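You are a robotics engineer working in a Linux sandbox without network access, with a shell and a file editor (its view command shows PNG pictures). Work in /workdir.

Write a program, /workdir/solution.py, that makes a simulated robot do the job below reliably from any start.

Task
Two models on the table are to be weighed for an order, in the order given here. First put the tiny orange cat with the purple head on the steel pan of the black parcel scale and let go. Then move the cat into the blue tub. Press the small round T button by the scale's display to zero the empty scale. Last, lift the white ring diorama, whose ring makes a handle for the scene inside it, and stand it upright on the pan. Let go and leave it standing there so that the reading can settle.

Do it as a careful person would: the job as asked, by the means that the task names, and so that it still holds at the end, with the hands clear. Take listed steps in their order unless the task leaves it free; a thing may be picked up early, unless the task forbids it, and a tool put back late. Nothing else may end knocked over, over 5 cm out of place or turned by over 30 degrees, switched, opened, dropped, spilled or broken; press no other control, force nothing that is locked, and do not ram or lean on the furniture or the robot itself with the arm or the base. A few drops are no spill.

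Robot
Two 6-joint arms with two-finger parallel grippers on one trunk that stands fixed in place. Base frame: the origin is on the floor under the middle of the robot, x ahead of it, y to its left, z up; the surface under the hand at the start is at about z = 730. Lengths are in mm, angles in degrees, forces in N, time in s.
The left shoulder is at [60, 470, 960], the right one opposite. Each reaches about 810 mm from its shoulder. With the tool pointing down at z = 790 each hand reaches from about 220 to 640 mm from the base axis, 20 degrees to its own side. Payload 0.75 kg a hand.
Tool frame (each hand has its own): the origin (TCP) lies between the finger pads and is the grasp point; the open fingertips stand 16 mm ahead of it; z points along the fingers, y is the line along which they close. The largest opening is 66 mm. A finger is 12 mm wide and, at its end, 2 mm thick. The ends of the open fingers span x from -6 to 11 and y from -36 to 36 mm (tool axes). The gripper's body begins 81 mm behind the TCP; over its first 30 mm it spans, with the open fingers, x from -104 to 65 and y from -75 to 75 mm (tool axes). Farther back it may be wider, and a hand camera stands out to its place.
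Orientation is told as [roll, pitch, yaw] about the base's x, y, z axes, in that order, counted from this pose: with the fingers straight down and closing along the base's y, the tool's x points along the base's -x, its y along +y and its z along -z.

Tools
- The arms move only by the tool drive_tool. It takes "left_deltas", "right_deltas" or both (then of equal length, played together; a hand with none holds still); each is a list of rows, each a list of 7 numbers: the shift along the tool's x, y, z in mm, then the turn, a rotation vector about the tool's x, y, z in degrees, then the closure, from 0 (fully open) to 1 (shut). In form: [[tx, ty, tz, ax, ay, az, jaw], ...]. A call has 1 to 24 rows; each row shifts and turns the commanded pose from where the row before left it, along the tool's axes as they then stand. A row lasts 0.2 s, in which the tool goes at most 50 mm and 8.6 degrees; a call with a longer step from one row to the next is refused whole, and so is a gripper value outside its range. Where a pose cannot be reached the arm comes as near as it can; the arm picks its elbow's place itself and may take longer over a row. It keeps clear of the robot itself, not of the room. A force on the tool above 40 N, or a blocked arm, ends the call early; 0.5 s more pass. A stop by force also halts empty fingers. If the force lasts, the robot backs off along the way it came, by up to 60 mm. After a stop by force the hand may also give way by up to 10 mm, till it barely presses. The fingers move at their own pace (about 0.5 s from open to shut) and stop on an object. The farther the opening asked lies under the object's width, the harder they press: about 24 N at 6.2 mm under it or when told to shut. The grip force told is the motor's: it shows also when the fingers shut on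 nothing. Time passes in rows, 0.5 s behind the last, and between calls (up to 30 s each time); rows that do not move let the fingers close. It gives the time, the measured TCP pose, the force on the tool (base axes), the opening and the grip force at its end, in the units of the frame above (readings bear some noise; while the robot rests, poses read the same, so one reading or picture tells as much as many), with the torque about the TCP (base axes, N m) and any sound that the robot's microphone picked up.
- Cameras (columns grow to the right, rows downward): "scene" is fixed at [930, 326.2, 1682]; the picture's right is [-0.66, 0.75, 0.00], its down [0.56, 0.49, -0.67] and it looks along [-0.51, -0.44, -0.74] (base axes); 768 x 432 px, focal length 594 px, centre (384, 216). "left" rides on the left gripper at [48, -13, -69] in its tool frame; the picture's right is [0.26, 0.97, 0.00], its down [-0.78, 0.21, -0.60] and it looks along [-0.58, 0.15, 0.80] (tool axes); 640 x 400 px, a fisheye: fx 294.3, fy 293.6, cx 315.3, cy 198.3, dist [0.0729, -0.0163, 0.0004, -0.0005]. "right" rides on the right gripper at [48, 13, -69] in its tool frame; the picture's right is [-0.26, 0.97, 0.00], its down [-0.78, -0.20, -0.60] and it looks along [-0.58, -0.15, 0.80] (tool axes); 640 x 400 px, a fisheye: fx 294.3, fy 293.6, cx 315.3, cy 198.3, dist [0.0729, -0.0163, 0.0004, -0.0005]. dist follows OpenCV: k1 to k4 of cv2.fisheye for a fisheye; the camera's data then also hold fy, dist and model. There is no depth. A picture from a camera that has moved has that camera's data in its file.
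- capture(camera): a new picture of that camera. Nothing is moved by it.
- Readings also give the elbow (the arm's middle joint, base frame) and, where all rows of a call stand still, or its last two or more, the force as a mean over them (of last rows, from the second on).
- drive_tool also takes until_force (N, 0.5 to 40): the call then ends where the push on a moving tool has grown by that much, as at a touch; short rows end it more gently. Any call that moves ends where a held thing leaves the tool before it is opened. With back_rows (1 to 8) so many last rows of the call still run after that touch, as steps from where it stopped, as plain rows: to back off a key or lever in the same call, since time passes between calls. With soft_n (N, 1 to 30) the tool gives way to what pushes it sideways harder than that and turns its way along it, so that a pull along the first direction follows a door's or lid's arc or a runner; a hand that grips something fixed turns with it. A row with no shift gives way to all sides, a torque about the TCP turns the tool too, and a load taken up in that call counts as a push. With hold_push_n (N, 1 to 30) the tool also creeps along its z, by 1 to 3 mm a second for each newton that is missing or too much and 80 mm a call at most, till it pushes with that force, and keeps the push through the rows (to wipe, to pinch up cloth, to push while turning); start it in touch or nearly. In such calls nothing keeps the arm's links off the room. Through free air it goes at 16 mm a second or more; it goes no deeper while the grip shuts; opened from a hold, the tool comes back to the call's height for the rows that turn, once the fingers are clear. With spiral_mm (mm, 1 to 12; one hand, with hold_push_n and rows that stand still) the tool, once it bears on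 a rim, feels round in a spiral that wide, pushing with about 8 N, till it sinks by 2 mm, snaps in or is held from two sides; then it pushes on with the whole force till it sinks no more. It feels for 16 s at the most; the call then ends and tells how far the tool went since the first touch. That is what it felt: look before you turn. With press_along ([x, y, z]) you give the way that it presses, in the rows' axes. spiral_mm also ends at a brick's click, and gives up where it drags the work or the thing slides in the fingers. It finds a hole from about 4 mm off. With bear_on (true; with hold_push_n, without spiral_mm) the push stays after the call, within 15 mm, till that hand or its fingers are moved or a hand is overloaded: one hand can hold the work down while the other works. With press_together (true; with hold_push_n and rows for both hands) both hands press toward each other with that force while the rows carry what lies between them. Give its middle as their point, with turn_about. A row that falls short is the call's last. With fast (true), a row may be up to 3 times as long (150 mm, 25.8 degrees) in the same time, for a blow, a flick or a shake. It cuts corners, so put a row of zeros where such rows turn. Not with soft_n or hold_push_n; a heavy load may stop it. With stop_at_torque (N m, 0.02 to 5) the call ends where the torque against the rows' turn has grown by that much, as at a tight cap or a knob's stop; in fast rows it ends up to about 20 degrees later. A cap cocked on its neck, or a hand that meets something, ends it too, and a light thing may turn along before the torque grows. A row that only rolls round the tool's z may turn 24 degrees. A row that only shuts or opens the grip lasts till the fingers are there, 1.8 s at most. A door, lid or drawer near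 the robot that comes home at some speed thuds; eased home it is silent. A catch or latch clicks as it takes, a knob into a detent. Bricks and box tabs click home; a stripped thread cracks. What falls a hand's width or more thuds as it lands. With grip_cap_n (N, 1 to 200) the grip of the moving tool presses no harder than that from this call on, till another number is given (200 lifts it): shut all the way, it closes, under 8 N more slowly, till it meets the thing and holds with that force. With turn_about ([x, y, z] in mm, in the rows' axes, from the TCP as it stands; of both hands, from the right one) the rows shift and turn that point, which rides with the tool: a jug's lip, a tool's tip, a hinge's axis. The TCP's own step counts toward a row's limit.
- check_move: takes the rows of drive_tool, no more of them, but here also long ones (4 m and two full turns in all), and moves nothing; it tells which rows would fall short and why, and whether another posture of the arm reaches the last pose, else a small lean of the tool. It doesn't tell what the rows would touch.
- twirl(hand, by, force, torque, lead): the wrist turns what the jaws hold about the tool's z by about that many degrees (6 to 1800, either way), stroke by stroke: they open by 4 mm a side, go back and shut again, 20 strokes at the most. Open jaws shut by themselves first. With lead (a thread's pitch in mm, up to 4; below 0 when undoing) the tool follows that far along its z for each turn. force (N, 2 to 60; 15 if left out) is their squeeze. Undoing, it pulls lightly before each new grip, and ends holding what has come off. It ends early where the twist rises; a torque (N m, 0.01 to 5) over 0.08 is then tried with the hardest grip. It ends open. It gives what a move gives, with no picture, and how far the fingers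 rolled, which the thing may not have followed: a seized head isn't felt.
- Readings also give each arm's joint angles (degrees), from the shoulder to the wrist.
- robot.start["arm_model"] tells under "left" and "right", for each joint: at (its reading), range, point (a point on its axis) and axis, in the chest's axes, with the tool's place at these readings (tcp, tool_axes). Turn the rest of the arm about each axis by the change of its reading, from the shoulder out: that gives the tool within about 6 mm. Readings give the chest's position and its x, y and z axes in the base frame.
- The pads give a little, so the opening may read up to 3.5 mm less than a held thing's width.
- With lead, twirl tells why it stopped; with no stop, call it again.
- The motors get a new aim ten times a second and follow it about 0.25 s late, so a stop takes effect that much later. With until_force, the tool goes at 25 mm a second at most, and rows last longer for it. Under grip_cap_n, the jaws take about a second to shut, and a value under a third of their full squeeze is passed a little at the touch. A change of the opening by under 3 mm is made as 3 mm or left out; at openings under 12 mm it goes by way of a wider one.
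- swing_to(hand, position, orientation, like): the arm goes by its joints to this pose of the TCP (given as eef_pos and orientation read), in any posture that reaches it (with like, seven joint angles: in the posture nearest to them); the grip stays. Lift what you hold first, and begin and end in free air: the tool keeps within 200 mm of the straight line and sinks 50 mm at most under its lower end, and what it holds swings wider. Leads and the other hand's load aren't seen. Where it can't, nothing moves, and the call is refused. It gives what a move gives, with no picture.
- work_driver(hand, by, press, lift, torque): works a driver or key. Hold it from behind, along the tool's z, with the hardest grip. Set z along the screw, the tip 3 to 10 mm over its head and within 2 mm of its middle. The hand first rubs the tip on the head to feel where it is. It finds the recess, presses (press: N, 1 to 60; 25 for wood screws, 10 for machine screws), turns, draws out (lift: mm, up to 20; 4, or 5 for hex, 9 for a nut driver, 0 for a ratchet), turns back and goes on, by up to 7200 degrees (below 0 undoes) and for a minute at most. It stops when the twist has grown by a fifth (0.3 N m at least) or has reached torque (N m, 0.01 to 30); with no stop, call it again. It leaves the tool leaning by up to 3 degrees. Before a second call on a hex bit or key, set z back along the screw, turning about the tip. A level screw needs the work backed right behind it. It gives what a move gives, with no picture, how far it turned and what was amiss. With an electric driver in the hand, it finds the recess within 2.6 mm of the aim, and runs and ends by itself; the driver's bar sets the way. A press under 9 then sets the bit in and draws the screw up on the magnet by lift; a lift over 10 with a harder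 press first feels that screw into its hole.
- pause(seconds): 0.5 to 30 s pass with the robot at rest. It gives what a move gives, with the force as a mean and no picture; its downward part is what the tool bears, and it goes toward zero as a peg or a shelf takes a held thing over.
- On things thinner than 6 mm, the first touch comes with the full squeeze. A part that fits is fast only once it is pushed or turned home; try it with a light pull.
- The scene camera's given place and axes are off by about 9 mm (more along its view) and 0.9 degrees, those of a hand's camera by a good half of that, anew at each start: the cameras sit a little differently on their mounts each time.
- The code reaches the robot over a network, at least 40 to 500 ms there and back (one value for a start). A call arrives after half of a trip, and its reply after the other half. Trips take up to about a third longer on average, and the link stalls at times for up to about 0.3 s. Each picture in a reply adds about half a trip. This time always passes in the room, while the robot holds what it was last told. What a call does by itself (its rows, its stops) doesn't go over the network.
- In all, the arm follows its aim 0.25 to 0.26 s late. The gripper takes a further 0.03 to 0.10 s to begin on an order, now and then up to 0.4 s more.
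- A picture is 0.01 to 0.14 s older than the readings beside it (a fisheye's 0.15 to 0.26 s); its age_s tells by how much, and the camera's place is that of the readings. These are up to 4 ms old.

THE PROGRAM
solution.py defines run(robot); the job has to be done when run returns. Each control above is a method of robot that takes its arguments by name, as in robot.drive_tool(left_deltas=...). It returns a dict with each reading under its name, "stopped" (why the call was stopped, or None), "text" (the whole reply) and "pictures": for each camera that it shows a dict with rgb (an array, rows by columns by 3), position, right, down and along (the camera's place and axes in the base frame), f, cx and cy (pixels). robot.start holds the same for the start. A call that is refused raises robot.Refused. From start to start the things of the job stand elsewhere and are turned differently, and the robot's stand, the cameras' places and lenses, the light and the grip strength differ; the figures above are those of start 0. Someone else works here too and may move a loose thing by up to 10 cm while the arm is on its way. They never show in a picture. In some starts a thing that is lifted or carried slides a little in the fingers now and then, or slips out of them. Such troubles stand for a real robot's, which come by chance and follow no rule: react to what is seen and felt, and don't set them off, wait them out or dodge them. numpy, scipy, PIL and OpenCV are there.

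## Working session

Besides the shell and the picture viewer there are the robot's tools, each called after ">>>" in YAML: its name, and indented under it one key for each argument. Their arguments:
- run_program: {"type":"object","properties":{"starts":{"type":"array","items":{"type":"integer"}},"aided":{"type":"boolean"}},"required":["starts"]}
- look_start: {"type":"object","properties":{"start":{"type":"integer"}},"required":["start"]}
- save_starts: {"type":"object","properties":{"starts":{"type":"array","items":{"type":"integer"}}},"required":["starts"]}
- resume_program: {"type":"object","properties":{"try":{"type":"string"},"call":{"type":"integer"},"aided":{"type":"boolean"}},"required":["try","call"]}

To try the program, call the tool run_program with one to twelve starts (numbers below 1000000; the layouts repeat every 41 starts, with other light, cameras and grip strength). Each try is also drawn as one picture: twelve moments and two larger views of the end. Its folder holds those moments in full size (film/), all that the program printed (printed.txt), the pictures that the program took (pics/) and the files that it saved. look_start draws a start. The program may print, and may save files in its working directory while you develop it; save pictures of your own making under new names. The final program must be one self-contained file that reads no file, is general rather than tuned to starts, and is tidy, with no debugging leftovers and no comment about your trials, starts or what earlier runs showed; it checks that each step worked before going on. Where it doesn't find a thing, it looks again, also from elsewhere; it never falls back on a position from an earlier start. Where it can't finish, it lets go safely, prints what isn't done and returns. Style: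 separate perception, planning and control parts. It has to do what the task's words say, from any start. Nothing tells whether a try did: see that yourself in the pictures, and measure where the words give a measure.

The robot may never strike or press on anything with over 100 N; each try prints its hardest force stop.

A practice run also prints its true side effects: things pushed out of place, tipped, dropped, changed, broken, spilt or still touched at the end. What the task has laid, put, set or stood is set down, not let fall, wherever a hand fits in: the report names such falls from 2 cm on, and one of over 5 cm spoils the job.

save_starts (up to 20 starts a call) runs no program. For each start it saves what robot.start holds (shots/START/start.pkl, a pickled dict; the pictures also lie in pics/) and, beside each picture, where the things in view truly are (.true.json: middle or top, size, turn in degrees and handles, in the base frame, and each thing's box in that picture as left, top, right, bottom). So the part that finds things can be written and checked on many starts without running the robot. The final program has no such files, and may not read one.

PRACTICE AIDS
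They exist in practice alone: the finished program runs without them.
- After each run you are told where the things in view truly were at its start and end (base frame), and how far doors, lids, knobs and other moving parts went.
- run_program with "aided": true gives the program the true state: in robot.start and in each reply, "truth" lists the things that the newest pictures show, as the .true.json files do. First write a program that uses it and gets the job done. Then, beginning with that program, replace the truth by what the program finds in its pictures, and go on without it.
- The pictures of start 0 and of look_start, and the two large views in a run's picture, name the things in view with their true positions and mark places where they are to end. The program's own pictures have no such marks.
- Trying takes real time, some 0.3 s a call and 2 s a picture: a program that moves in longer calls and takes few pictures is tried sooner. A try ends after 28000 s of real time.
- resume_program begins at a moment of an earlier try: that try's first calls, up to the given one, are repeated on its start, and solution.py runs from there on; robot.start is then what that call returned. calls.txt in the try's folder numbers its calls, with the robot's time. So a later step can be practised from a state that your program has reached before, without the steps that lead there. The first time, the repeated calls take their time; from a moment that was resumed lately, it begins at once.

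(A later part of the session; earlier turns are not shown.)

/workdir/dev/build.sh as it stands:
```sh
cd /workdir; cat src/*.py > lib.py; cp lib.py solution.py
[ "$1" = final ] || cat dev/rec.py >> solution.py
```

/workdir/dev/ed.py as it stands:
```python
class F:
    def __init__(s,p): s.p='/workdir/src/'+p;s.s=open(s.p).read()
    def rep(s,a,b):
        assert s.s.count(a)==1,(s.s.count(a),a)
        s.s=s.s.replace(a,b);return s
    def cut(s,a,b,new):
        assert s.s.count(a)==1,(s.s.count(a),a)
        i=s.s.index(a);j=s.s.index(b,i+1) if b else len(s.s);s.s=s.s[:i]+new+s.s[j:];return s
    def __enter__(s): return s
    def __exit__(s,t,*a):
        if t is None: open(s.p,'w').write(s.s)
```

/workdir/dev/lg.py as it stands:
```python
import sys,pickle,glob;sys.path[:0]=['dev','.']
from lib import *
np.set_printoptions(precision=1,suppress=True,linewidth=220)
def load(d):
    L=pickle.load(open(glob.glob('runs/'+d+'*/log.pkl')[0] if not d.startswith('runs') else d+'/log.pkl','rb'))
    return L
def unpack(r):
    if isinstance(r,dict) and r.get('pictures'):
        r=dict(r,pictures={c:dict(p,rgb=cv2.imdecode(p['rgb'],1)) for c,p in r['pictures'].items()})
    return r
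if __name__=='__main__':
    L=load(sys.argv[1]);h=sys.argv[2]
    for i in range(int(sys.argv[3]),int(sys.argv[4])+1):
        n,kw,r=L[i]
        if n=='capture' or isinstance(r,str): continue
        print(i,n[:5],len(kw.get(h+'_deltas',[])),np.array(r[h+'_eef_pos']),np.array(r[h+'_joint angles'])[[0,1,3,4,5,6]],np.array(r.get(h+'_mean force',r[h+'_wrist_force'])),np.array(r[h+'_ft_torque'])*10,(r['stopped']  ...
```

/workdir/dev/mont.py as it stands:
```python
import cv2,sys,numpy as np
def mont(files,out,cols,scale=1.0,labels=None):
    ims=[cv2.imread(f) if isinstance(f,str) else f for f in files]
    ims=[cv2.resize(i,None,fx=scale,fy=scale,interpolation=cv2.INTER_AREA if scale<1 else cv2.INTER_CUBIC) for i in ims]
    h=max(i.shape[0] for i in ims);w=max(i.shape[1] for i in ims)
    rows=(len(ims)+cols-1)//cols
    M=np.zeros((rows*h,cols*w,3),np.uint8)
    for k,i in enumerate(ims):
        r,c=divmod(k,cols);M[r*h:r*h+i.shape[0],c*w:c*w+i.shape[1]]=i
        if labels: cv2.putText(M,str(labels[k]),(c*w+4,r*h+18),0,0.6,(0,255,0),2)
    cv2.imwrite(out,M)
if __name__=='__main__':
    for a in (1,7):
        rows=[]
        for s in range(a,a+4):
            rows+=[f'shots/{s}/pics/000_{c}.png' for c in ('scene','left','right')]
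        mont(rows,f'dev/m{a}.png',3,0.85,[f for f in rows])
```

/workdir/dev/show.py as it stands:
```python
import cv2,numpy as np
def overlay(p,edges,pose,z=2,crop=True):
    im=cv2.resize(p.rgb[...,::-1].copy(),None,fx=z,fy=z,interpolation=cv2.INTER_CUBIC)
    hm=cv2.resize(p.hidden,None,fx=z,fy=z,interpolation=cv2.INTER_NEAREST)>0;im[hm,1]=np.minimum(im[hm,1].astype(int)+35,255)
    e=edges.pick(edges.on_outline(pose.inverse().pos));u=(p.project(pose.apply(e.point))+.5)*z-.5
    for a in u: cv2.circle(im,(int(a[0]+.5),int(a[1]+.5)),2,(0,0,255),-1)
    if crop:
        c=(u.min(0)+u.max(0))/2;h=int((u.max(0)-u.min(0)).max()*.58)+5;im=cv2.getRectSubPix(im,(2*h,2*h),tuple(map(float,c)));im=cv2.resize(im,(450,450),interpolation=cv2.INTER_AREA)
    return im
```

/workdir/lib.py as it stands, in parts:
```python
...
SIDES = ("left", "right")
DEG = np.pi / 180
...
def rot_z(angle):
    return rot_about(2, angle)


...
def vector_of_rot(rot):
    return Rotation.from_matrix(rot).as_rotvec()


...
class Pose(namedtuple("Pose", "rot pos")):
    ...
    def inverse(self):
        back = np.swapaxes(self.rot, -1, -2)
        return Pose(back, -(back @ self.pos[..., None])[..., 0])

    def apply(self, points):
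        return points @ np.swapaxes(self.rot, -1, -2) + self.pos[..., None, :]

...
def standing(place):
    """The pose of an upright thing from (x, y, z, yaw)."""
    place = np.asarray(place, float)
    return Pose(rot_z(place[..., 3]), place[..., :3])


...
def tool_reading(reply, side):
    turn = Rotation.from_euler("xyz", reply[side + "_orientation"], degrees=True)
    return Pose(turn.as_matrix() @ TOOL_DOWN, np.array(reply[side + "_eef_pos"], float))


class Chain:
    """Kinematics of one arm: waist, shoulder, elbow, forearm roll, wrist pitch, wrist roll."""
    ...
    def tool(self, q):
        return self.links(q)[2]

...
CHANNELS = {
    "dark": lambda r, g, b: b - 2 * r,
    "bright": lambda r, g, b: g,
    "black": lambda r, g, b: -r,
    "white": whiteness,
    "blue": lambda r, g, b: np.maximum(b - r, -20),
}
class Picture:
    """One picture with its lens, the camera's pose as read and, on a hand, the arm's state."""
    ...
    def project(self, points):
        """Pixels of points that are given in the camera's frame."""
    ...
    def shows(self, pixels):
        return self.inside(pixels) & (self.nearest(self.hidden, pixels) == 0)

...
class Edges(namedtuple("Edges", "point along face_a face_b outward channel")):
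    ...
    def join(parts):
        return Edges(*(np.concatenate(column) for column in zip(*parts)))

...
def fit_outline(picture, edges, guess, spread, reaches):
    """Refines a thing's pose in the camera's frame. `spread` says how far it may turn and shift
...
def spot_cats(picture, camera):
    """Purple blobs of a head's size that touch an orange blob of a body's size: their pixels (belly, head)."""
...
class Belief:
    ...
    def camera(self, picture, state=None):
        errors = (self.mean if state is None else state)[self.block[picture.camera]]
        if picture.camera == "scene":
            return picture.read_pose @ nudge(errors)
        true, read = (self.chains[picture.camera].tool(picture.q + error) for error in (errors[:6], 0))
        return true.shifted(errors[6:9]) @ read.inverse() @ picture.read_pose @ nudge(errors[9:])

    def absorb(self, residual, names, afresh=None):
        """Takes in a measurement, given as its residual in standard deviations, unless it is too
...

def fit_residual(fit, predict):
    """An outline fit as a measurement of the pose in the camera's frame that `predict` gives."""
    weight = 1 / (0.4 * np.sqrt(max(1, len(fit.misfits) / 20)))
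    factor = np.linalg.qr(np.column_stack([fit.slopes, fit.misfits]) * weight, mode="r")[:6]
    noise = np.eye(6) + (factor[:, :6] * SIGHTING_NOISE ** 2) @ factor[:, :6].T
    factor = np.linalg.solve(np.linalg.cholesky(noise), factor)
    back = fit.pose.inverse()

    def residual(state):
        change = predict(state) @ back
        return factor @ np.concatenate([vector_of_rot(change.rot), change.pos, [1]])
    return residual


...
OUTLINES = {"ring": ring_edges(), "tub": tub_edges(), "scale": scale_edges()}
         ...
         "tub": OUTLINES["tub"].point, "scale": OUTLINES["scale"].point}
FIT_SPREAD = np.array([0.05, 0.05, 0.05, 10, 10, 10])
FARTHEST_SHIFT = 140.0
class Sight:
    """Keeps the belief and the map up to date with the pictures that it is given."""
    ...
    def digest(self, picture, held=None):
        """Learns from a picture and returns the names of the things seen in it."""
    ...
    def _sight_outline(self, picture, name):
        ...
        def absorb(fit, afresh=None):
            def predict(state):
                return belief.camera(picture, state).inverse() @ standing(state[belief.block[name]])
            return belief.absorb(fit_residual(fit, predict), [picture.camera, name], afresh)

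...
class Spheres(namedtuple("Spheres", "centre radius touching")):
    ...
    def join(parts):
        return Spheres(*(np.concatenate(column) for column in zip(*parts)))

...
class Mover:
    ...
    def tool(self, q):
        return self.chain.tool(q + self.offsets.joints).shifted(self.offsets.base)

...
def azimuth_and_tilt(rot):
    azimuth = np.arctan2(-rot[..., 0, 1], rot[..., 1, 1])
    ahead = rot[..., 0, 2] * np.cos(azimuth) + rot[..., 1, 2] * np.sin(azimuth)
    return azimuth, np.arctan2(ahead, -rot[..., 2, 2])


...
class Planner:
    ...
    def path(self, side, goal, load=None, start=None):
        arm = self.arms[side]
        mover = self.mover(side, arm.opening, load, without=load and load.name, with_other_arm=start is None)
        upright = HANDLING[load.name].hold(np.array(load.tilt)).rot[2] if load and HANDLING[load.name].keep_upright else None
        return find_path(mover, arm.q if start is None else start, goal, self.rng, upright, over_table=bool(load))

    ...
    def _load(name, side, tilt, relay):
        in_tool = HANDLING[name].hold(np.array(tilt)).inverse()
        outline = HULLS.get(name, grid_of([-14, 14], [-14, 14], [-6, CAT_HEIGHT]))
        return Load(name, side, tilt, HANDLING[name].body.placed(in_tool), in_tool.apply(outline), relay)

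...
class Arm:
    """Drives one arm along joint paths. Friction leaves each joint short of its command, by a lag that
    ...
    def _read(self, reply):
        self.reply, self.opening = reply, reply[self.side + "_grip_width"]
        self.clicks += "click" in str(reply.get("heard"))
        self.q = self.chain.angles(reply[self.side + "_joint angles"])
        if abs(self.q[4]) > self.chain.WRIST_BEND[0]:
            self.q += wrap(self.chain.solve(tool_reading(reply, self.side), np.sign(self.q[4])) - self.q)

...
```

```bash
cd /workdir && export OMP_NUM_THREADS=1 && cat > dev/rp.py <<'E'
# perception-only replay of a log
import sys;sys.path[:0]=['dev','.']
from lg import *
NAMES=dict(scale="parcel scale", ring="ring diorama", tub="sorting tub", cat="model cat")
class R: pass
def pictures(L):
    """yields (call, picture, held(name,side,tilt) or None, truth)"""
    st=unpack(L[0][2]);rb=R();rb.start=st
    ch={h:Chain(st['arm_model'][h],np.array(st['chest position'])) for h in SIDES};arms={h:Arm(rb,h,ch[h]) for h in SIDES}
    mk=lambda c,r:Picture(c,r['pictures'][c],arms[c].q if c in arms else None,arms[c].opening if c in arms else None)
    tr=lambda r:{k:next((t for t in r.get('truth') or [] if t['name']==v),None) for k,v in NAMES.items()}
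    S=Sight(ch,{h:tool_reading(st,h).inverse()@mk(h,st).read_pose for h in SIDES})
    yield S,arms
    for c in('scene',*SIDES): yield 0,mk(c,st),None,tr(st)
    held=None
    for i,(n,kw,r) in enumerate(L):
        if i==0 or isinstance(r,str): continue
        if n!='capture':
            for h in SIDES:
                arms[h]._read(r)
            hs=[h for h in SIDES if r[h+'_grasp_force']>8 and r[h+'_grip_width']>6]
            if hs and not held:
                h=hs[0];held=('cat' if arms[h].opening<32 else 'ring',h,azimuth_and_tilt(ch[h].tool(arms[h].q).rot)[1])
            if not hs: held=None
        else:
            r=unpack(r);yield i,mk(kw['camera'],r),held,tr(r)
E
cat > dev/k3.py <<'E'
from rp import *
import lib
from show import overlay
from mont import mont
ims=[];lab=[]
for spec in sys.argv[1:]:
    d,calls=spec.split(':');calls=list(map(int,calls.split(',')))
    g=pictures(load('runs/'+d));S,arms=next(g)
    for i,P,held,T in g:
        if i>max(calls): break
        fits=[];f0=lib.fit_outline
        def spy(p,e,*a):
            r=f0(p,e,*a)
            if e is OUTLINES['tub']: fits.append(r)
            return r
        lib.fit_outline=spy
        seen=S.digest(P,held and Planner._load(*held,None));lib.fit_outline=f0
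        if i in calls and 'tub' in seen:
            f=fits[0] if len(fits)==1 else max(fits[1:],key=lambda f:(f.support-.5)*f.seen)
            w=S.belief.camera(P)@f.pose
            print(d,i,P.camera,'sup %.2f seen %.2f'%(f.support,f.seen),w.pos-T['tub']['centre']+[0,0,40] if T['tub'] else w.pos,np.degrees(vector_of_rot(w.rot@rot_z(-w.yaw))),T['tub'] and T['tub']['size'])
            ims.append(overlay(P,OUTLINES['tub'],f.pose,3));lab.append('%s:%d'%(d[-2:],i))
mont(ims,'dev/a.png',4,0.85,lab)
E
python3 dev/k3.py 010_start7:12,16,19,24,26,29,43,133 009_start4:8,12,16,41
```

```text
010_start7 12 right sup 0.57 seen 0.66 [25.4  8.6  1.3] [-1.7 -0.1  0. ] [180.0, 250.0, 80.0]
010_start7 16 right sup 1.00 seen 1.00 [21.6 18.5 -0.4] [-0.2 -0.1  0. ] [180.0, 250.0, 80.0]
010_start7 19 right sup 1.00 seen 1.00 [17.8  6.9 -0.9] [-0.2  0.7 -0. ] [180.0, 250.0, 80.0]
010_start7 24 left sup 1.00 seen 0.33 [19.6 13.5  3.5] [0.9 0.3 0. ] [180.0, 250.0, 80.0]
010_start7 26 left sup 1.00 seen 0.69 [4.2 4.6 0.3] [-0.  -0.2  0. ] [180.0, 250.0, 80.0]
010_start7 29 left sup 1.00 seen 1.00 [14.   2.7 -2.3] [-0.5  0.2 -0. ] [180.0, 250.0, 80.0]
010_start7 43 scene sup 0.86 seen 1.00 [14.9 11.8 -8.9] [ 0.6 -0.6 -0. ] [180.0, 250.0, 80.0]
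010_start7 133 left sup 0.97 seen 1.00 [30.   1.3 -0.6] [-0.7  0.  -0. ] [180.0, 250.0, 80.0]
009_start4 8 right sup 0.98 seen 0.73 [ 3.2 -9.7 -1.1] [-0.3 -0.1  0. ] [180.0, 250.0, 80.0]
009_start4 12 right sup 0.98 seen 0.77 [-0.6 -4.9 -1.1] [-1.   0.1 -0. ] [180.0, 250.0, 80.0]
009_start4 16 right sup 1.00 seen 1.00 [ 16.6 -17.5  -4.8] [-0.  -0.5  0. ] [180.0, 250.0, 80.0]
009_start4 41 scene sup 0.90 seen 0.89 [-1.4 -5.8  2.4] [3.8 1.6 0. ] [180.0, 250.0, 80.0]
```

View /workdir/dev/a.png

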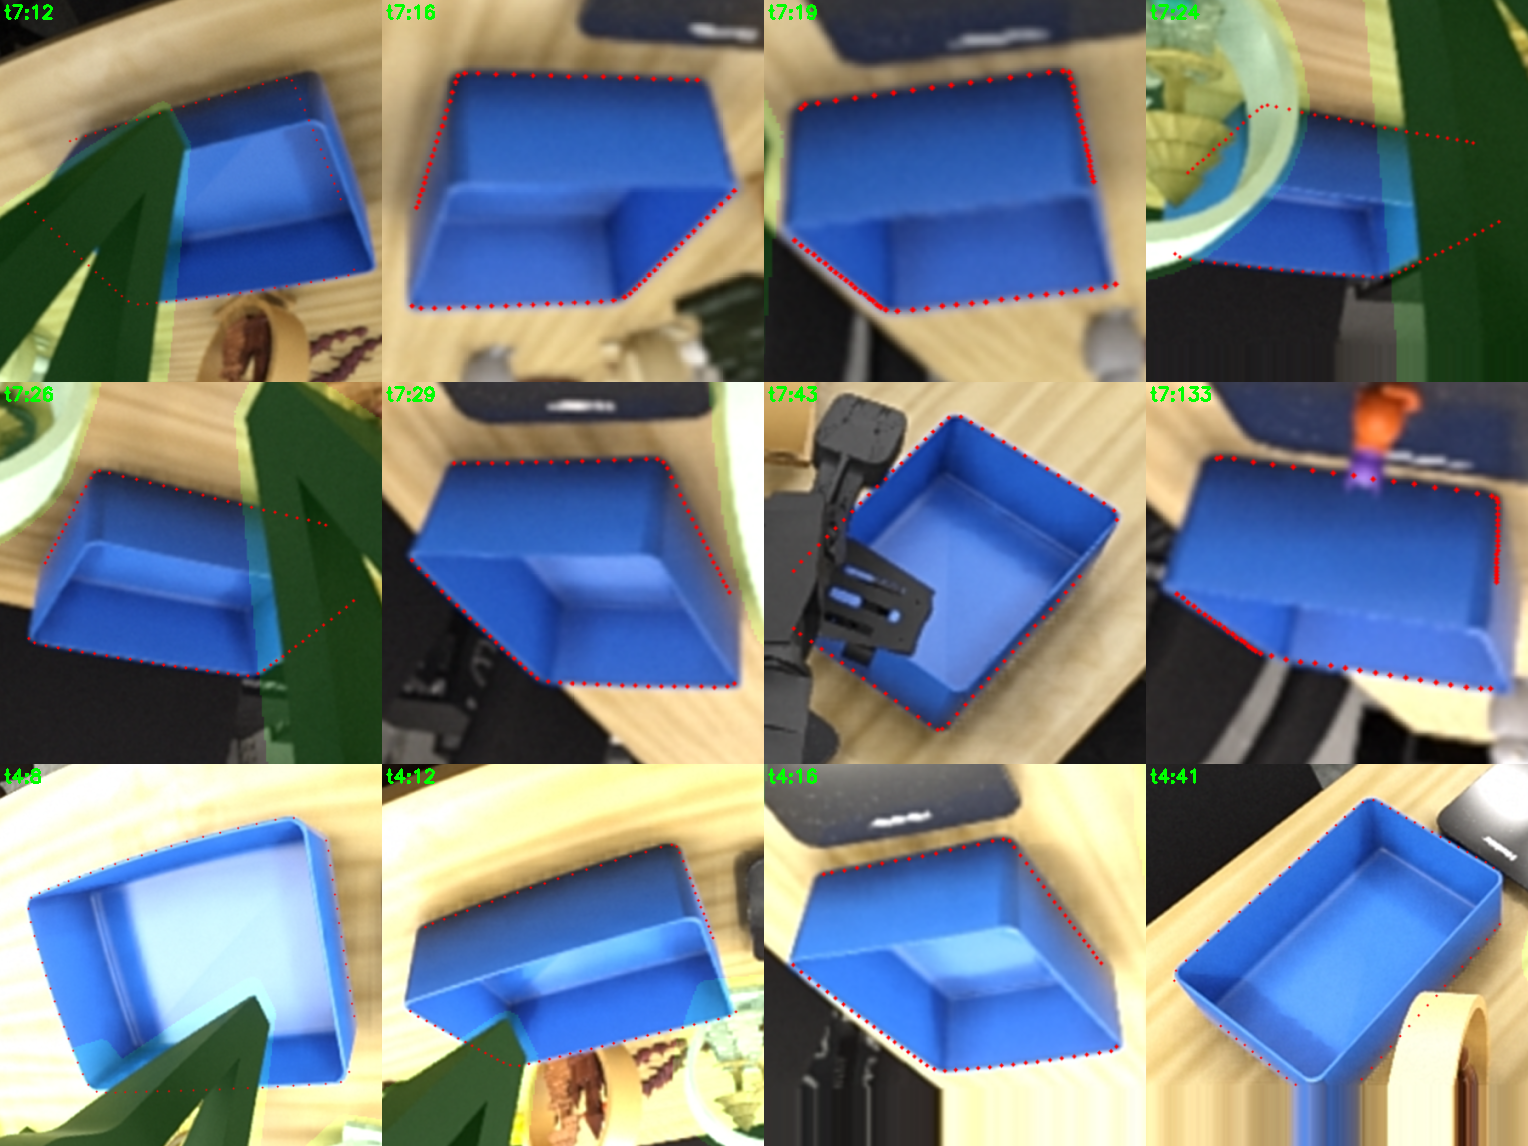

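```bash
cd /workdir && export OMP_NUM_THREADS=1 && cat > dev/k4.py <<'E'
from rp import *
import lib,pickle
out=[]
for d in sys.argv[1:]:
    g=pictures(load('runs/'+d));S,arms=next(g)
    so=S._sight_outline
    S._sight_outline=lambda p,n:n!='tub' and so(p,n)
    P_=[];TT={}
    for i,P,held,T in g:
        if i>135: break
        seen=S.digest(P,held and Planner._load(*held,None))
        for k,t in T.items():
            if t: TT[k]=t
        if T['tub'] and not held: P._channels={};P_.append((i,P,seen))
    off=S.pose('scale').pos[:2]-TT['scale']['centre'][:2];print(d,off,TT['tub'])
    tub=standing([*(off+TT['tub']['centre'][:2]),730,TT['tub']['yaw']*DEG])
    out+=[(d,i,P,S.belief.camera(P).inverse()@tub,seen) for i,P,seen in P_ if i<50]
pickle.dump(out,open('dev/tubs_%s.pkl'%sys.argv[1][-2:],'wb'))
E
(python3 dev/k4.py 010_start7 010_start33 010_start13 & python3 dev/k4.py 009_start4 010_start2 010_start26; wait)
cat > dev/k5.py <<'E'
from rp import *
import pickle,glob
from mont import mont
D=sum((pickle.load(open(f,'rb')) for f in glob.glob('dev/tubs_*.pkl')),[])
ims=[];lab=[]
for d,i,P,pose,seen in D:
    if 'scale' not in seen or P.camera=='scene':continue
    e=OUTLINES['tub'];u=P.project(pose.apply(e.point))
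    if P.shows(u).mean()<.85: continue
    z=4;im=cv2.resize(P.rgb[...,::-1].copy(),None,fx=z,fy=z,interpolation=cv2.INTER_CUBIC);u=(u+.5)*z-.5
    for a in u: cv2.circle(im,(int(a[0]+.5),int(a[1]+.5)),2,(0,0,255),-1)
    c=(u.min(0)+u.max(0))/2;h=int((u.max(0)-u.min(0)).max()*.56)+5;ims.append(cv2.resize(cv2.getRectSubPix(im,(2*h,2*h),tuple(map(float,c))),(480,480),interpolation=cv2.INTER_AREA));lab.append('%s:%d'%(d[-2:],i))
print(len(ims));mont(ims[::max(1,len(ims)//9)][:9],'dev/a.png',3,1,lab[::max(1,len(ims)//9)][:9])
E
python3 dev/k5.py
```

```text
010_start7 [3.5 7.5] {'name': 'sorting tub', 'centre': [711.0, -217.0, 770.0], 'size': [180.0, 250.0, 80.0], 'yaw': -88.0, 'tilt': 0, 'foot_top_z': [730.0, 810.0]}
010_start33 [-3.3 -1.5] {'name': 'sorting tub', 'centre': [771.0, -283.0, 770.0], 'size': [180.0, 250.0, 80.0], 'yaw': 154.0, 'tilt': 0, 'foot_top_z': [730.0, 810.0]}
010_start13 [-0.3 -2.6] {'name': 'sorting tub', 'centre': [754.0, -260.0, 770.0], 'size': [180.0, 250.0, 80.0], 'yaw': -74.0, 'tilt': 0, 'foot_top_z': [730.0, 810.0]}
009_start4 [ 4.5 -4.2] {'name': 'sorting tub', 'centre': [691.0, -186.0, 770.0], 'size': [180.0, 250.0, 80.0], 'yaw': 94.0, 'tilt': 0, 'foot_top_z': [730.0, 810.0]}
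010_start2 [ 4.2 -0.9] {'name': 'sorting tub', 'centre': [680.0, -291.0, 770.0], 'size': [180.0, 250.0, 80.0], 'yaw': 11.0, 'tilt': 0, 'foot_top_z': [730.0, 810.0]}
010_start26 [0.8 2.5] {'name': 'sorting tub', 'centre': [733.0, -249.0, 770.0], 'size': [180.0, 250.0, 80.0], 'yaw': 135.0, 'tilt': 0, 'foot_top_z': [730.0, 810.0]}
14
```

View /workdir/dev/a.png

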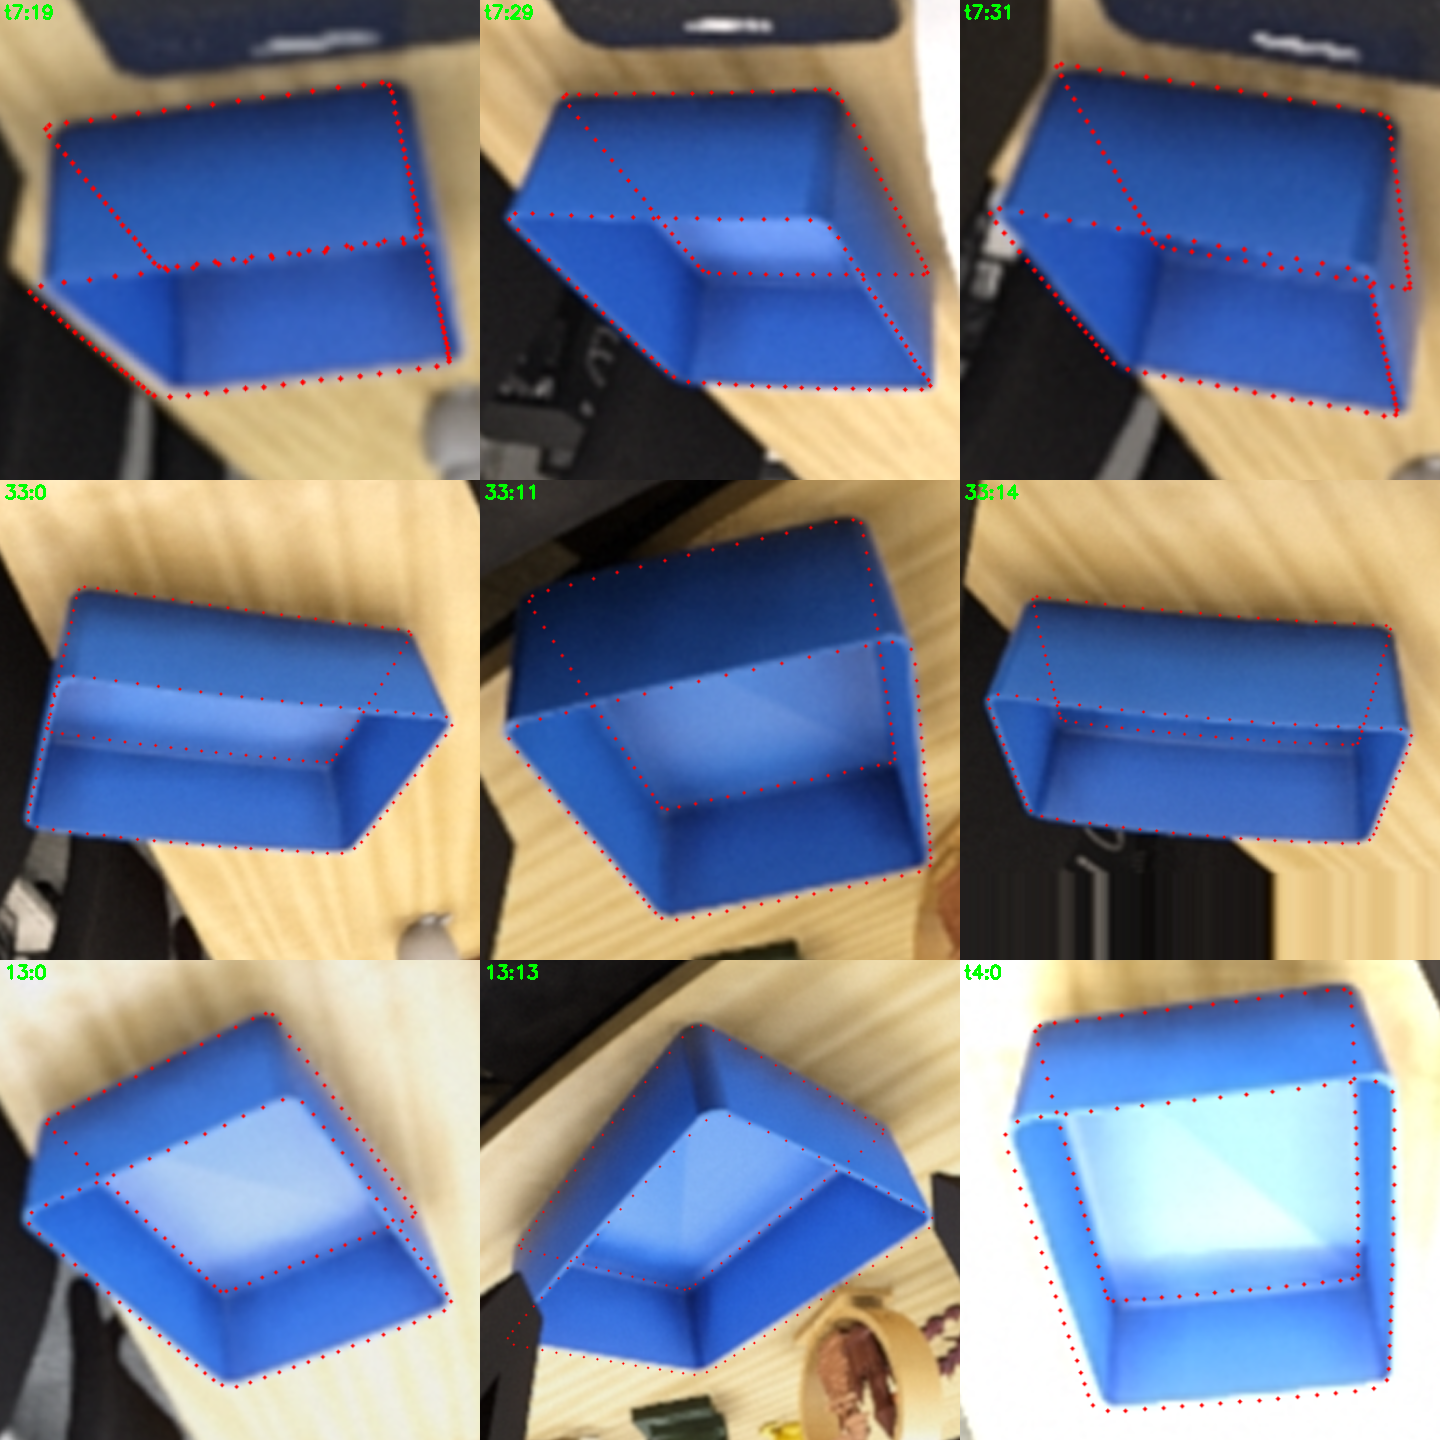

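```bash
cd /workdir && export OMP_NUM_THREADS=1 && cat > dev/k6.py <<'E'
from rp import *
import pickle,glob,lib
D=sum((pickle.load(open(f,'rb')) for f in glob.glob('dev/tubs_*.pkl')),[])
V={'cur':CHANNELS['blue'],'lin':lambda r,g,b:b-r,'clip50':lambda r,g,b:np.maximum(b-r,-50),'ratio':lambda r,g,b:200*(b-r)/(b+r+20),'ratioclip':lambda r,g,b:np.maximum(200*(b-r)/(b+r+20),-30),'ratio60':lambda r,g,b:250*(b-r)/(b+r+80),'b-1.3r':lambda r,g,b:b-1.3*r}
for k,f in V.items():
    CHANNELS['blue']=f;E=[]
    for d,i,P,pose,seen in D:
        P._channels={}
        fit=fit_outline(P,OUTLINES['tub'],pose,FIT_SPREAD,(12,7,4,2.5))
        if fit.seen>.6:
            E.append((P.camera=='scene',fit.support,100*(np.linalg.norm(fit.pose.pos)/np.linalg.norm(pose.pos)-1),np.linalg.norm(vector_of_rot(fit.pose.rot.T@pose.rot))/DEG))
    E=np.array(E);s=k
    for sc in(0,1):
        e=E[E[:,0]==sc];g=e[e[:,1]>.8];s+=' | n%d ok%d sup %.2f depth%% %.2f sd %.2f max %.1f rot %.2f'%(len(e),len(g),e[:,1].mean(),g[:,2].mean(),g[:,2].std(),np.abs(g[:,2]).max(),np.sqrt((g[:,3]**2).mean()))
    print(s)
E
python3 dev/k6.py
```

```text
cur | n44 ok42 sup 0.97 depth% 0.90 sd 0.95 max 3.3 rot 1.25 | n21 ok20 sup 0.95 depth% 0.44 sd 0.40 max 1.1 rot 2.67
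lin | n44 ok42 sup 0.98 depth% 0.23 sd 0.67 max 2.1 rot 1.02 | n21 ok20 sup 0.96 depth% -0.02 sd 0.41 max 0.7 rot 1.70
clip50 | n44 ok42 sup 0.98 depth% 0.33 sd 0.72 max 2.1 rot 1.06 | n21 ok20 sup 0.95 depth% 0.05 sd 0.40 max 0.7 rot 2.07
ratio | n44 ok42 sup 0.95 depth% 0.46 sd 1.28 max 3.2 rot 1.69 | n21 ok19 sup 0.92 depth% -0.10 sd 0.84 max 1.4 rot 3.68
ratioclip | n44 ok42 sup 0.95 depth% 0.54 sd 1.24 max 3.2 rot 1.73 | n21 ok19 sup 0.92 depth% 0.01 sd 0.77 max 1.4 rot 3.87
ratio60 | n44 ok42 sup 0.97 depth% 0.42 sd 1.14 max 2.9 rot 1.52 | n21 ok20 sup 0.93 depth% -0.07 sd 0.79 max 1.2 rot 3.22
b-1.3r | n44 ok42 sup 0.98 depth% 0.33 sd 0.65 max 2.0 rot 0.97 | n21 ok20 sup 0.96 depth% 0.16 sd 0.37 max 0.7 rot 1.62
```

```bash
cd /workdir && export OMP_NUM_THREADS=1 && python3 - <<'E'
import sys;sys.path[:0]=['dev']
from ed import F
with F('b_pictures.py') as f: f.rep("np.maximum(b - r, -20)","b - r")
with F('c_perception.py') as f:
    f.rep('''def fit_residual(fit, predict):
    """An outline fit as a measurement of the pose in the camera's frame that `predict` gives."""
    weight = 1 / (0.4 * np.sqrt(''','''def fit_residual(fit, predict, edge_noise=0.4):
    """An outline fit as a measurement of the pose in the camera's frame that `predict` gives."""
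    weight = 1 / (edge_noise * np.sqrt(''')
    f.rep('''return belief.absorb(fit_residual(fit, predict), [picture.camera, name], afresh)''','''return belief.absorb(fit_residual(fit, predict, EDGE_NOISE[name]), [picture.camera, name], afresh)''')
    f.rep('''FIT_SPREAD = ''','''EDGE_NOISE = {"ring": 0.4, "tub": 1.0, "scale": 0.4}
FIT_SPREAD = ''')
E
sh dev/build.sh; grep -n "^\[5[0-9] " runs/010_start7/notes.txt | grep -v feel | cut -c1-150
cat > dev/k7.py <<'E'
from rp import *
import lib
from mont import mont
ims=[];lab=[]
for spec in sys.argv[1:]:
    d,calls=spec.split(':');calls=list(map(int,calls.split(',')))
    g=pictures(load('runs/'+d));S,arms=next(g)
    for i,P,held,T in g:
        if i>max(calls): break
        seen=S.digest(P,held and Planner._load(*held,None))
        if i in calls:
            sp=spot_cats(P,S.belief.camera(P));print(d,i,seen,[(s.pixels,s.pixels_per_mm) for s in sp],S.belief['cat'],T['cat'] and T['cat']['centre'])
            im=P.rgb[...,::-1].copy();im[P.hidden>0,1]=90
            for s in sp:
                for u in s.pixels: cv2.circle(im,tuple(map(int,u)),3,(0,255,0),-1)
            ims.append(im);lab.append('%s:%d'%(d[-2:],i))
mont(ims,'dev/a.png',2,1,lab)
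E
grep -n "not in sight" runs/010_start2/printed.txt; grep  "^\[\(4[0-9]\|5[0-9]\|6[0-9]\) .*digest" runs/010_start2/notes.txt | cut -c1-120;  python3 dev/k7.py 010_start7:54,58
```

```text
76:[50 t136] follow right pace 45 err [-0.8 -1.4 -0.2] F [ -6. -16.  -1.] elbow 59 w 47.9 
77:[51 t136] digest right ff3 ring[3.3 6.3] 
78:[52 t136] digest scene ff0 ring[3.4 6.4] tub[12.4  6.7] 
79:[53 t140] follow right pace 45 err [1.1 4.4 5.7] F [1. 3. 5.] elbow 57 w 47.9 
80:[54 t140] digest right ff3 cat[2.9 4. ] 
81:[55 t142] follow right pace 10 err [ 0.  -0.6 -0.8] F [1. 0. 3.] elbow 57 w 47.9 
82:[56 t146] follow right pace 10 err [-3.7 -3.7 -6.9] F [ -8. -21.   6.] elbow 52 w 47.9 
83:[57 t147] follow right pace 10 err [0.6 1.1 1.4] F [-1. -5. -8.] elbow 51 w 47.9 
84:[58 t147] digest right ff3 cat*[32.4 14.1] 
85:[58 t147] path left 2 (0.0s)
86:[58 t147] pick_up cat left pos [355.5 137.8 750. ] az/tilt [-120.   -0.] q [-48.6  49.   86.1  -1.3  44.7  73. ] RELAY (3.7s)
87:[58 t147] path right 3 (0.4s)
1:Trying again: the cat is not in sight from above it
[41 t122] digest right ff2 ring[ 2.6 -5. ] tub[ 4.2 -5.4] 
[42 t122] digest scene ff0 scale[ 5.2 -3.4] ring[ 2.3 -5.2] tub[ 3.8 -5.6] 
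[44 t126] digest right ff3 ring[ 2.4 -4.5] tub[ 4.  -4.9] 
[45 t126] digest scene ff0 scale[ 5.1 -2.5] ring[ 2.3 -4.3] tub[ 3.9 -4.7] 
[47 t130] digest right ff3 tub[ 4.2 -4.4] 
[48 t130] digest scene ff0 scale[ 5.2 -1.8] ring[ 2.5 -3.6] tub[ 4.3 -4. ] 
[50 t134] digest right ff3 
[51 t134] digest scene ff0 scale[ 5.1 -1.9] ring[ 2.5 -3.8] tub[ 4.1 -4.1] 
[56 t154] digest left ff3 ring[ 2.4 -3.8] 
[57 t154] digest scene ff0 scale[ 4.9 -1.8] ring[ 2.4 -3.8] tub[ 4.1 -4. ] 
[60 t162] digest left ff3 ring[ 2.4 -3.5] scale[ 425. -172.] 
[61 t162] digest scene ff0 scale[ 425. -171.] ring[ 2.3 -3.5] tub[ 4.  -3.6] 
[68 t186] digest right ff3 tub[ 4.1 -3.5] cat*[-3.8 -2.6] 
010_start7 54 ['cat'] [(array([[307.3,  85.5],
       [315.3, 135.8]]), np.float64(2.9334257801722203))] [326.1 130.6 737.6 331.5 133.2 759.6] [325.0, 127.0, 750.0]
010_start7 58 ['cat'] [(array([[306.3, 170.1],
       [326.2, 193.3]]), np.float64(4.312105595339672))] [354.9 140.2 740.  342.3 140.1 756. ] [325.0, 127.0, 750.0]
```

View /workdir/dev/a.png

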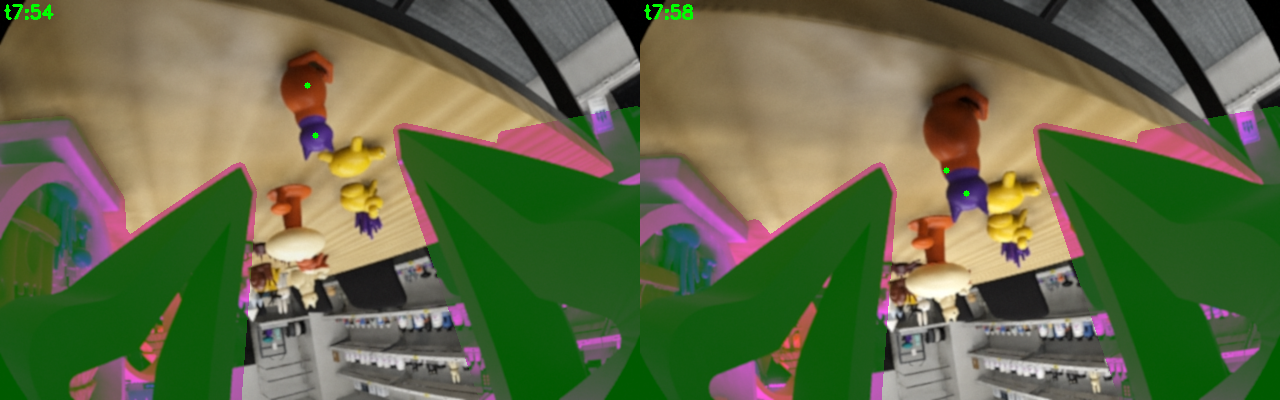

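```bash
cd /workdir && for s in runs/009_start4 runs/010_start{2,7,13,17,26,33}; do echo $s; python3 - $s <<'E'
import sys,re
L=open(sys.argv[1]+'/notes.txt').read().splitlines()
for i,l in enumerate(L):
    m=re.search(r'grip (\w+) 0 -> ([\d.]+)',l)
    if m and float(m[2])>5:
        j=i-1;e=[]
        while 'follow' in L[j]: e.append(re.search(r'err (\[.*?\])',L[j])[1].replace('  ',' '));j-=1
        print('  ',l[:36],re.search(r'elbow \d+',L[i-1])[0],' '.join(e[::-1]))
E
done; python3 dev/lg.py runs/010_start33 right 101 113
```

```text
runs/009_start4
runs/010_start2
   [84 t220] grip right 0 -> 20.4  elbow 45 [-0.4 2.  0.6] [-0.6 0.2 -0.1] [-1.7 -1. -0.6] [-0.7 1.2 0.1] [-0.8 -1.2 -1.6] [-0.4 -0.7 -0.6]
   [128 t306] grip right 0 -> 19.9  elbow 57 [-2.2 0.3 -0.1] [ 0.1 1.2 -0. ] [-0.8 0.5 -1.8] [-0.9 0.5 -1.8] [-0. -2.  1.2] [-0.5 -0.4 1.3] [ 0.6 0. -0.9]
   [193 t434] grip right 0 -> 43.4  elbow 43 [0.8 0.2 0.4] [-0.3 -0.3 -0.6]
runs/010_start7
   [94 t220] grip right 0 -> 19.4  elbow 52 [-2.1 1.2 1.5] [ 0.8 -0.7 0.5] [-0.5 -1.1 -0.8] [ 0.5 0.2 -0.9]
   [160 t364] grip right 0 -> 20.9  elbow 55 [3.9 1.1 4.1] [-0.1 0.6 -0.4] [-0.2 -0.4 0.3]
   [226 t480] grip right 0 -> 43.3  elbow 48 [ 0.8 -1.7 2.2] [ 0.3 -1.4 -5.5] [-1.4 2.1 0.3] [-0.7 2.4 1.8] [ 1.7 -1.4 -2.8] [ 2. -1.4 -2.6] [-0.7 -1.1 1.8] [-0.8 -1.  0.9]
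runs/010_start13
   [54 t154] grip right 0 -> 23.4  elbow 57 [-0.1 -0.7 0.5] [1.9 2.4 2.2] [ 0.7 0.5 -0.4]
   [88 t223] grip right 0 -> 23.6  elbow 60 [0.1 0.1 1. ] [-0.9 0.1 -0.6] [-1.1 -1.4 -2.3] [-0.5 -0.9 0.4] [-0.1 -0.9 0.5]
   [160 t371] grip left 0 -> 43.7  elbow 53 [ 1.2 0.3 -0.2] [0.5 0.6 2.1] [ 0.6 1. -1.9] [-0.4 -0.8 0.2] [ 0.9 -0.1 6.3]
   [195 t437] grip right 0 -> 42.4  elbow 53 [ 0.3 -0.1 0.2] [ 1.1 0.1 -0. ]
runs/010_start17
   [67 t164] grip right 0 -> 43.2  elbow 33 [-0.7 -0.9 0.3] [ -0.8 -0.6 -10.7] [ 0.8 -0.5 -3. ] [-0.5 2.  7.2] [ 0.4 -1.4 -2. ]
   [113 t240] grip right 0 -> 19.8  elbow 49 [1.4 0.6 0.7] [ 0.6 -1.4 -1.2] [ 1. -1.2 -1.6] [-1.2 -0.4 -0.3] [-0.9 0.7 1.3] [0.5 0.8 0.2]
   [147 t305] grip right 0 -> 21.8  elbow 64 [ 0.9 -1.4 2.1] [ 0.6 -1.6 -0.5] [-0.7 -0.7 -1.4] [1.9 1.9 0.8] [-0.3 1.2 0.7] [-0.6 -0.3 -1.4] [ 0.1 0.5 -0.2]
   [214 t422] grip right 0 -> 43.5  elbow 46 [ 0.1 -0.6 2. ] [-0.4 1.8 2. ] [ 1.7 -0.1 0.7] [-0.3 0.4 1.1] [-2.4 -1.1 -5.5] [ 0.5 1. -0.2] [0.3 1.6 4.6] [-1.6 0.5 -1.8]
runs/010_start26
   [52 t156] grip left 0 -> 21.1  elbow 85 [ 0.1 -0.2 0.5] [-0.7 0.9 -0.7] [-1.  1.6 -0.9] [-0.4 0.8 -0.2]
   [102 t275] grip right 0 -> 21.7  elbow 53 [1.8 0.2 2.6] [-0.9 0.1 0.4] [-0.  0.1 2.9] [-1.4 -0.8 -2.1] [ 1.5 -0.7 -0.1] [0.7 1.1 1.6]
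   [176 t432] grip left 0 -> 43.6  elbow 63 [ 0.1 0.8 -0.1] [-0. -1.3 -0.8] [ 1.4 -0.4 0.5] [ 0.7 0.3 -1.1] [ 0.1 0.7 -1.1]
runs/010_start33
   [59 t180] grip left 0 -> 20.7  elbow 105 [-0.1 -0.7 -0.1] [ 0.1 -0.6 -0.2]
   [113 t298] grip right 0 -> 18.9  elbow 46 [-2.8 -3.4 -3.4] [3.4 0.5 1.3] [1.6 3.2 3. ] [-0. -0. -0.1] [-2.4 -3.9 -3.4] [-1.9 -2.1 -3.5] [0.9 3.9 3.5] [-0.1 2.9 1. ]
   [194 t627] grip right 0 -> 22.5  elbow 62 [ 0.5 0.4 -0.3] [-0.9 -0. -1.4] [-2.3 -0.7 -1.2] [-2.4 -0.7 -1.1] [1. 1. 0.5]
101 drive 7 [320.5  48.  800.9] [ 67.8  51.   60.3 -15.   61.3  64.2] [10.8 25.9 -6.4] [-1.7  1.4 -0.8] 
102 drive 10 [327.3  52.9 775.8] [ 67.3  54.5  58.7 -15.1  58.6  64.2] [-2.9 -5.3  4.8] [-2.7  1.6 -1. ] 
103 drive 4 [327.7  49.7 773. ] [ 67.1  54.5  59.1 -15.1  58.7  64.4] [1.3 5.  4.6] [-3.3  0.9 -0.8] 
105 drive 8 [328.2  48.3 754.9] [ 67.   56.9  57.9 -15.1  58.5  64.4] [-10.2 -21.9   5.7] [-2.3  1.9 -1.3] 
106 drive 4 [334.3  52.2 759.6] [ 66.5  57.   56.8 -14.9  58.3  63.2] [-1.6 -2.1 -7.1] [-0.8 -0.5  0.1] 
107 drive 5 [332.8  54.8 761.4] [ 66.8  56.8  57.  -15.1  57.8  63.8] [10.8 23.7 -8.4] [2.2 0.  0.8] 
108 drive 4 [331.   51.7 758.3] [ 66.9  56.6  57.9 -15.2  57.6  64. ] [11.6 25.9 -8.6] [2.3 0.4 0.5] 
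109 drive 6 [330.1  48.2 749.1] [ 66.9  57.7  57.7 -15.4  57.9  64.2] [-10.4 -23.5   5.8] [ 2.8 -1.1  1.6] 
110 drive 4 [330.8  49.7 748.8] [ 66.6  57.7  57.6 -14.7  57.4  63.8] [ -9.8 -20.4   5.1] [-3.4 -0.2 -0.7] 
111 drive 4 [333.7  56.2 756.1] [ 66.8  57.7  56.3 -15.4  57.5  64.1] [-0.5 -1.9 -4.4] [-2.8  0.8 -0.7] 
112 drive 5 [332.6  54.6 753.6] [ 66.8  57.7  56.9 -15.4  57.2  64.1] [11.1 27.6 -8.9] [-1.2 -0.4 -0.2] 
113 drive 10 [333.5  54.8 756.7] [ 66.8  57.3  56.9 -15.2  57.3  64.1] [ 9.  21.6 -4.2] [-3.7  0.  -0.7] Traceback (most recent call last):
  File "<stdin>", line 8, in <module>
TypeError: 'NoneType' object is not subscriptable
```

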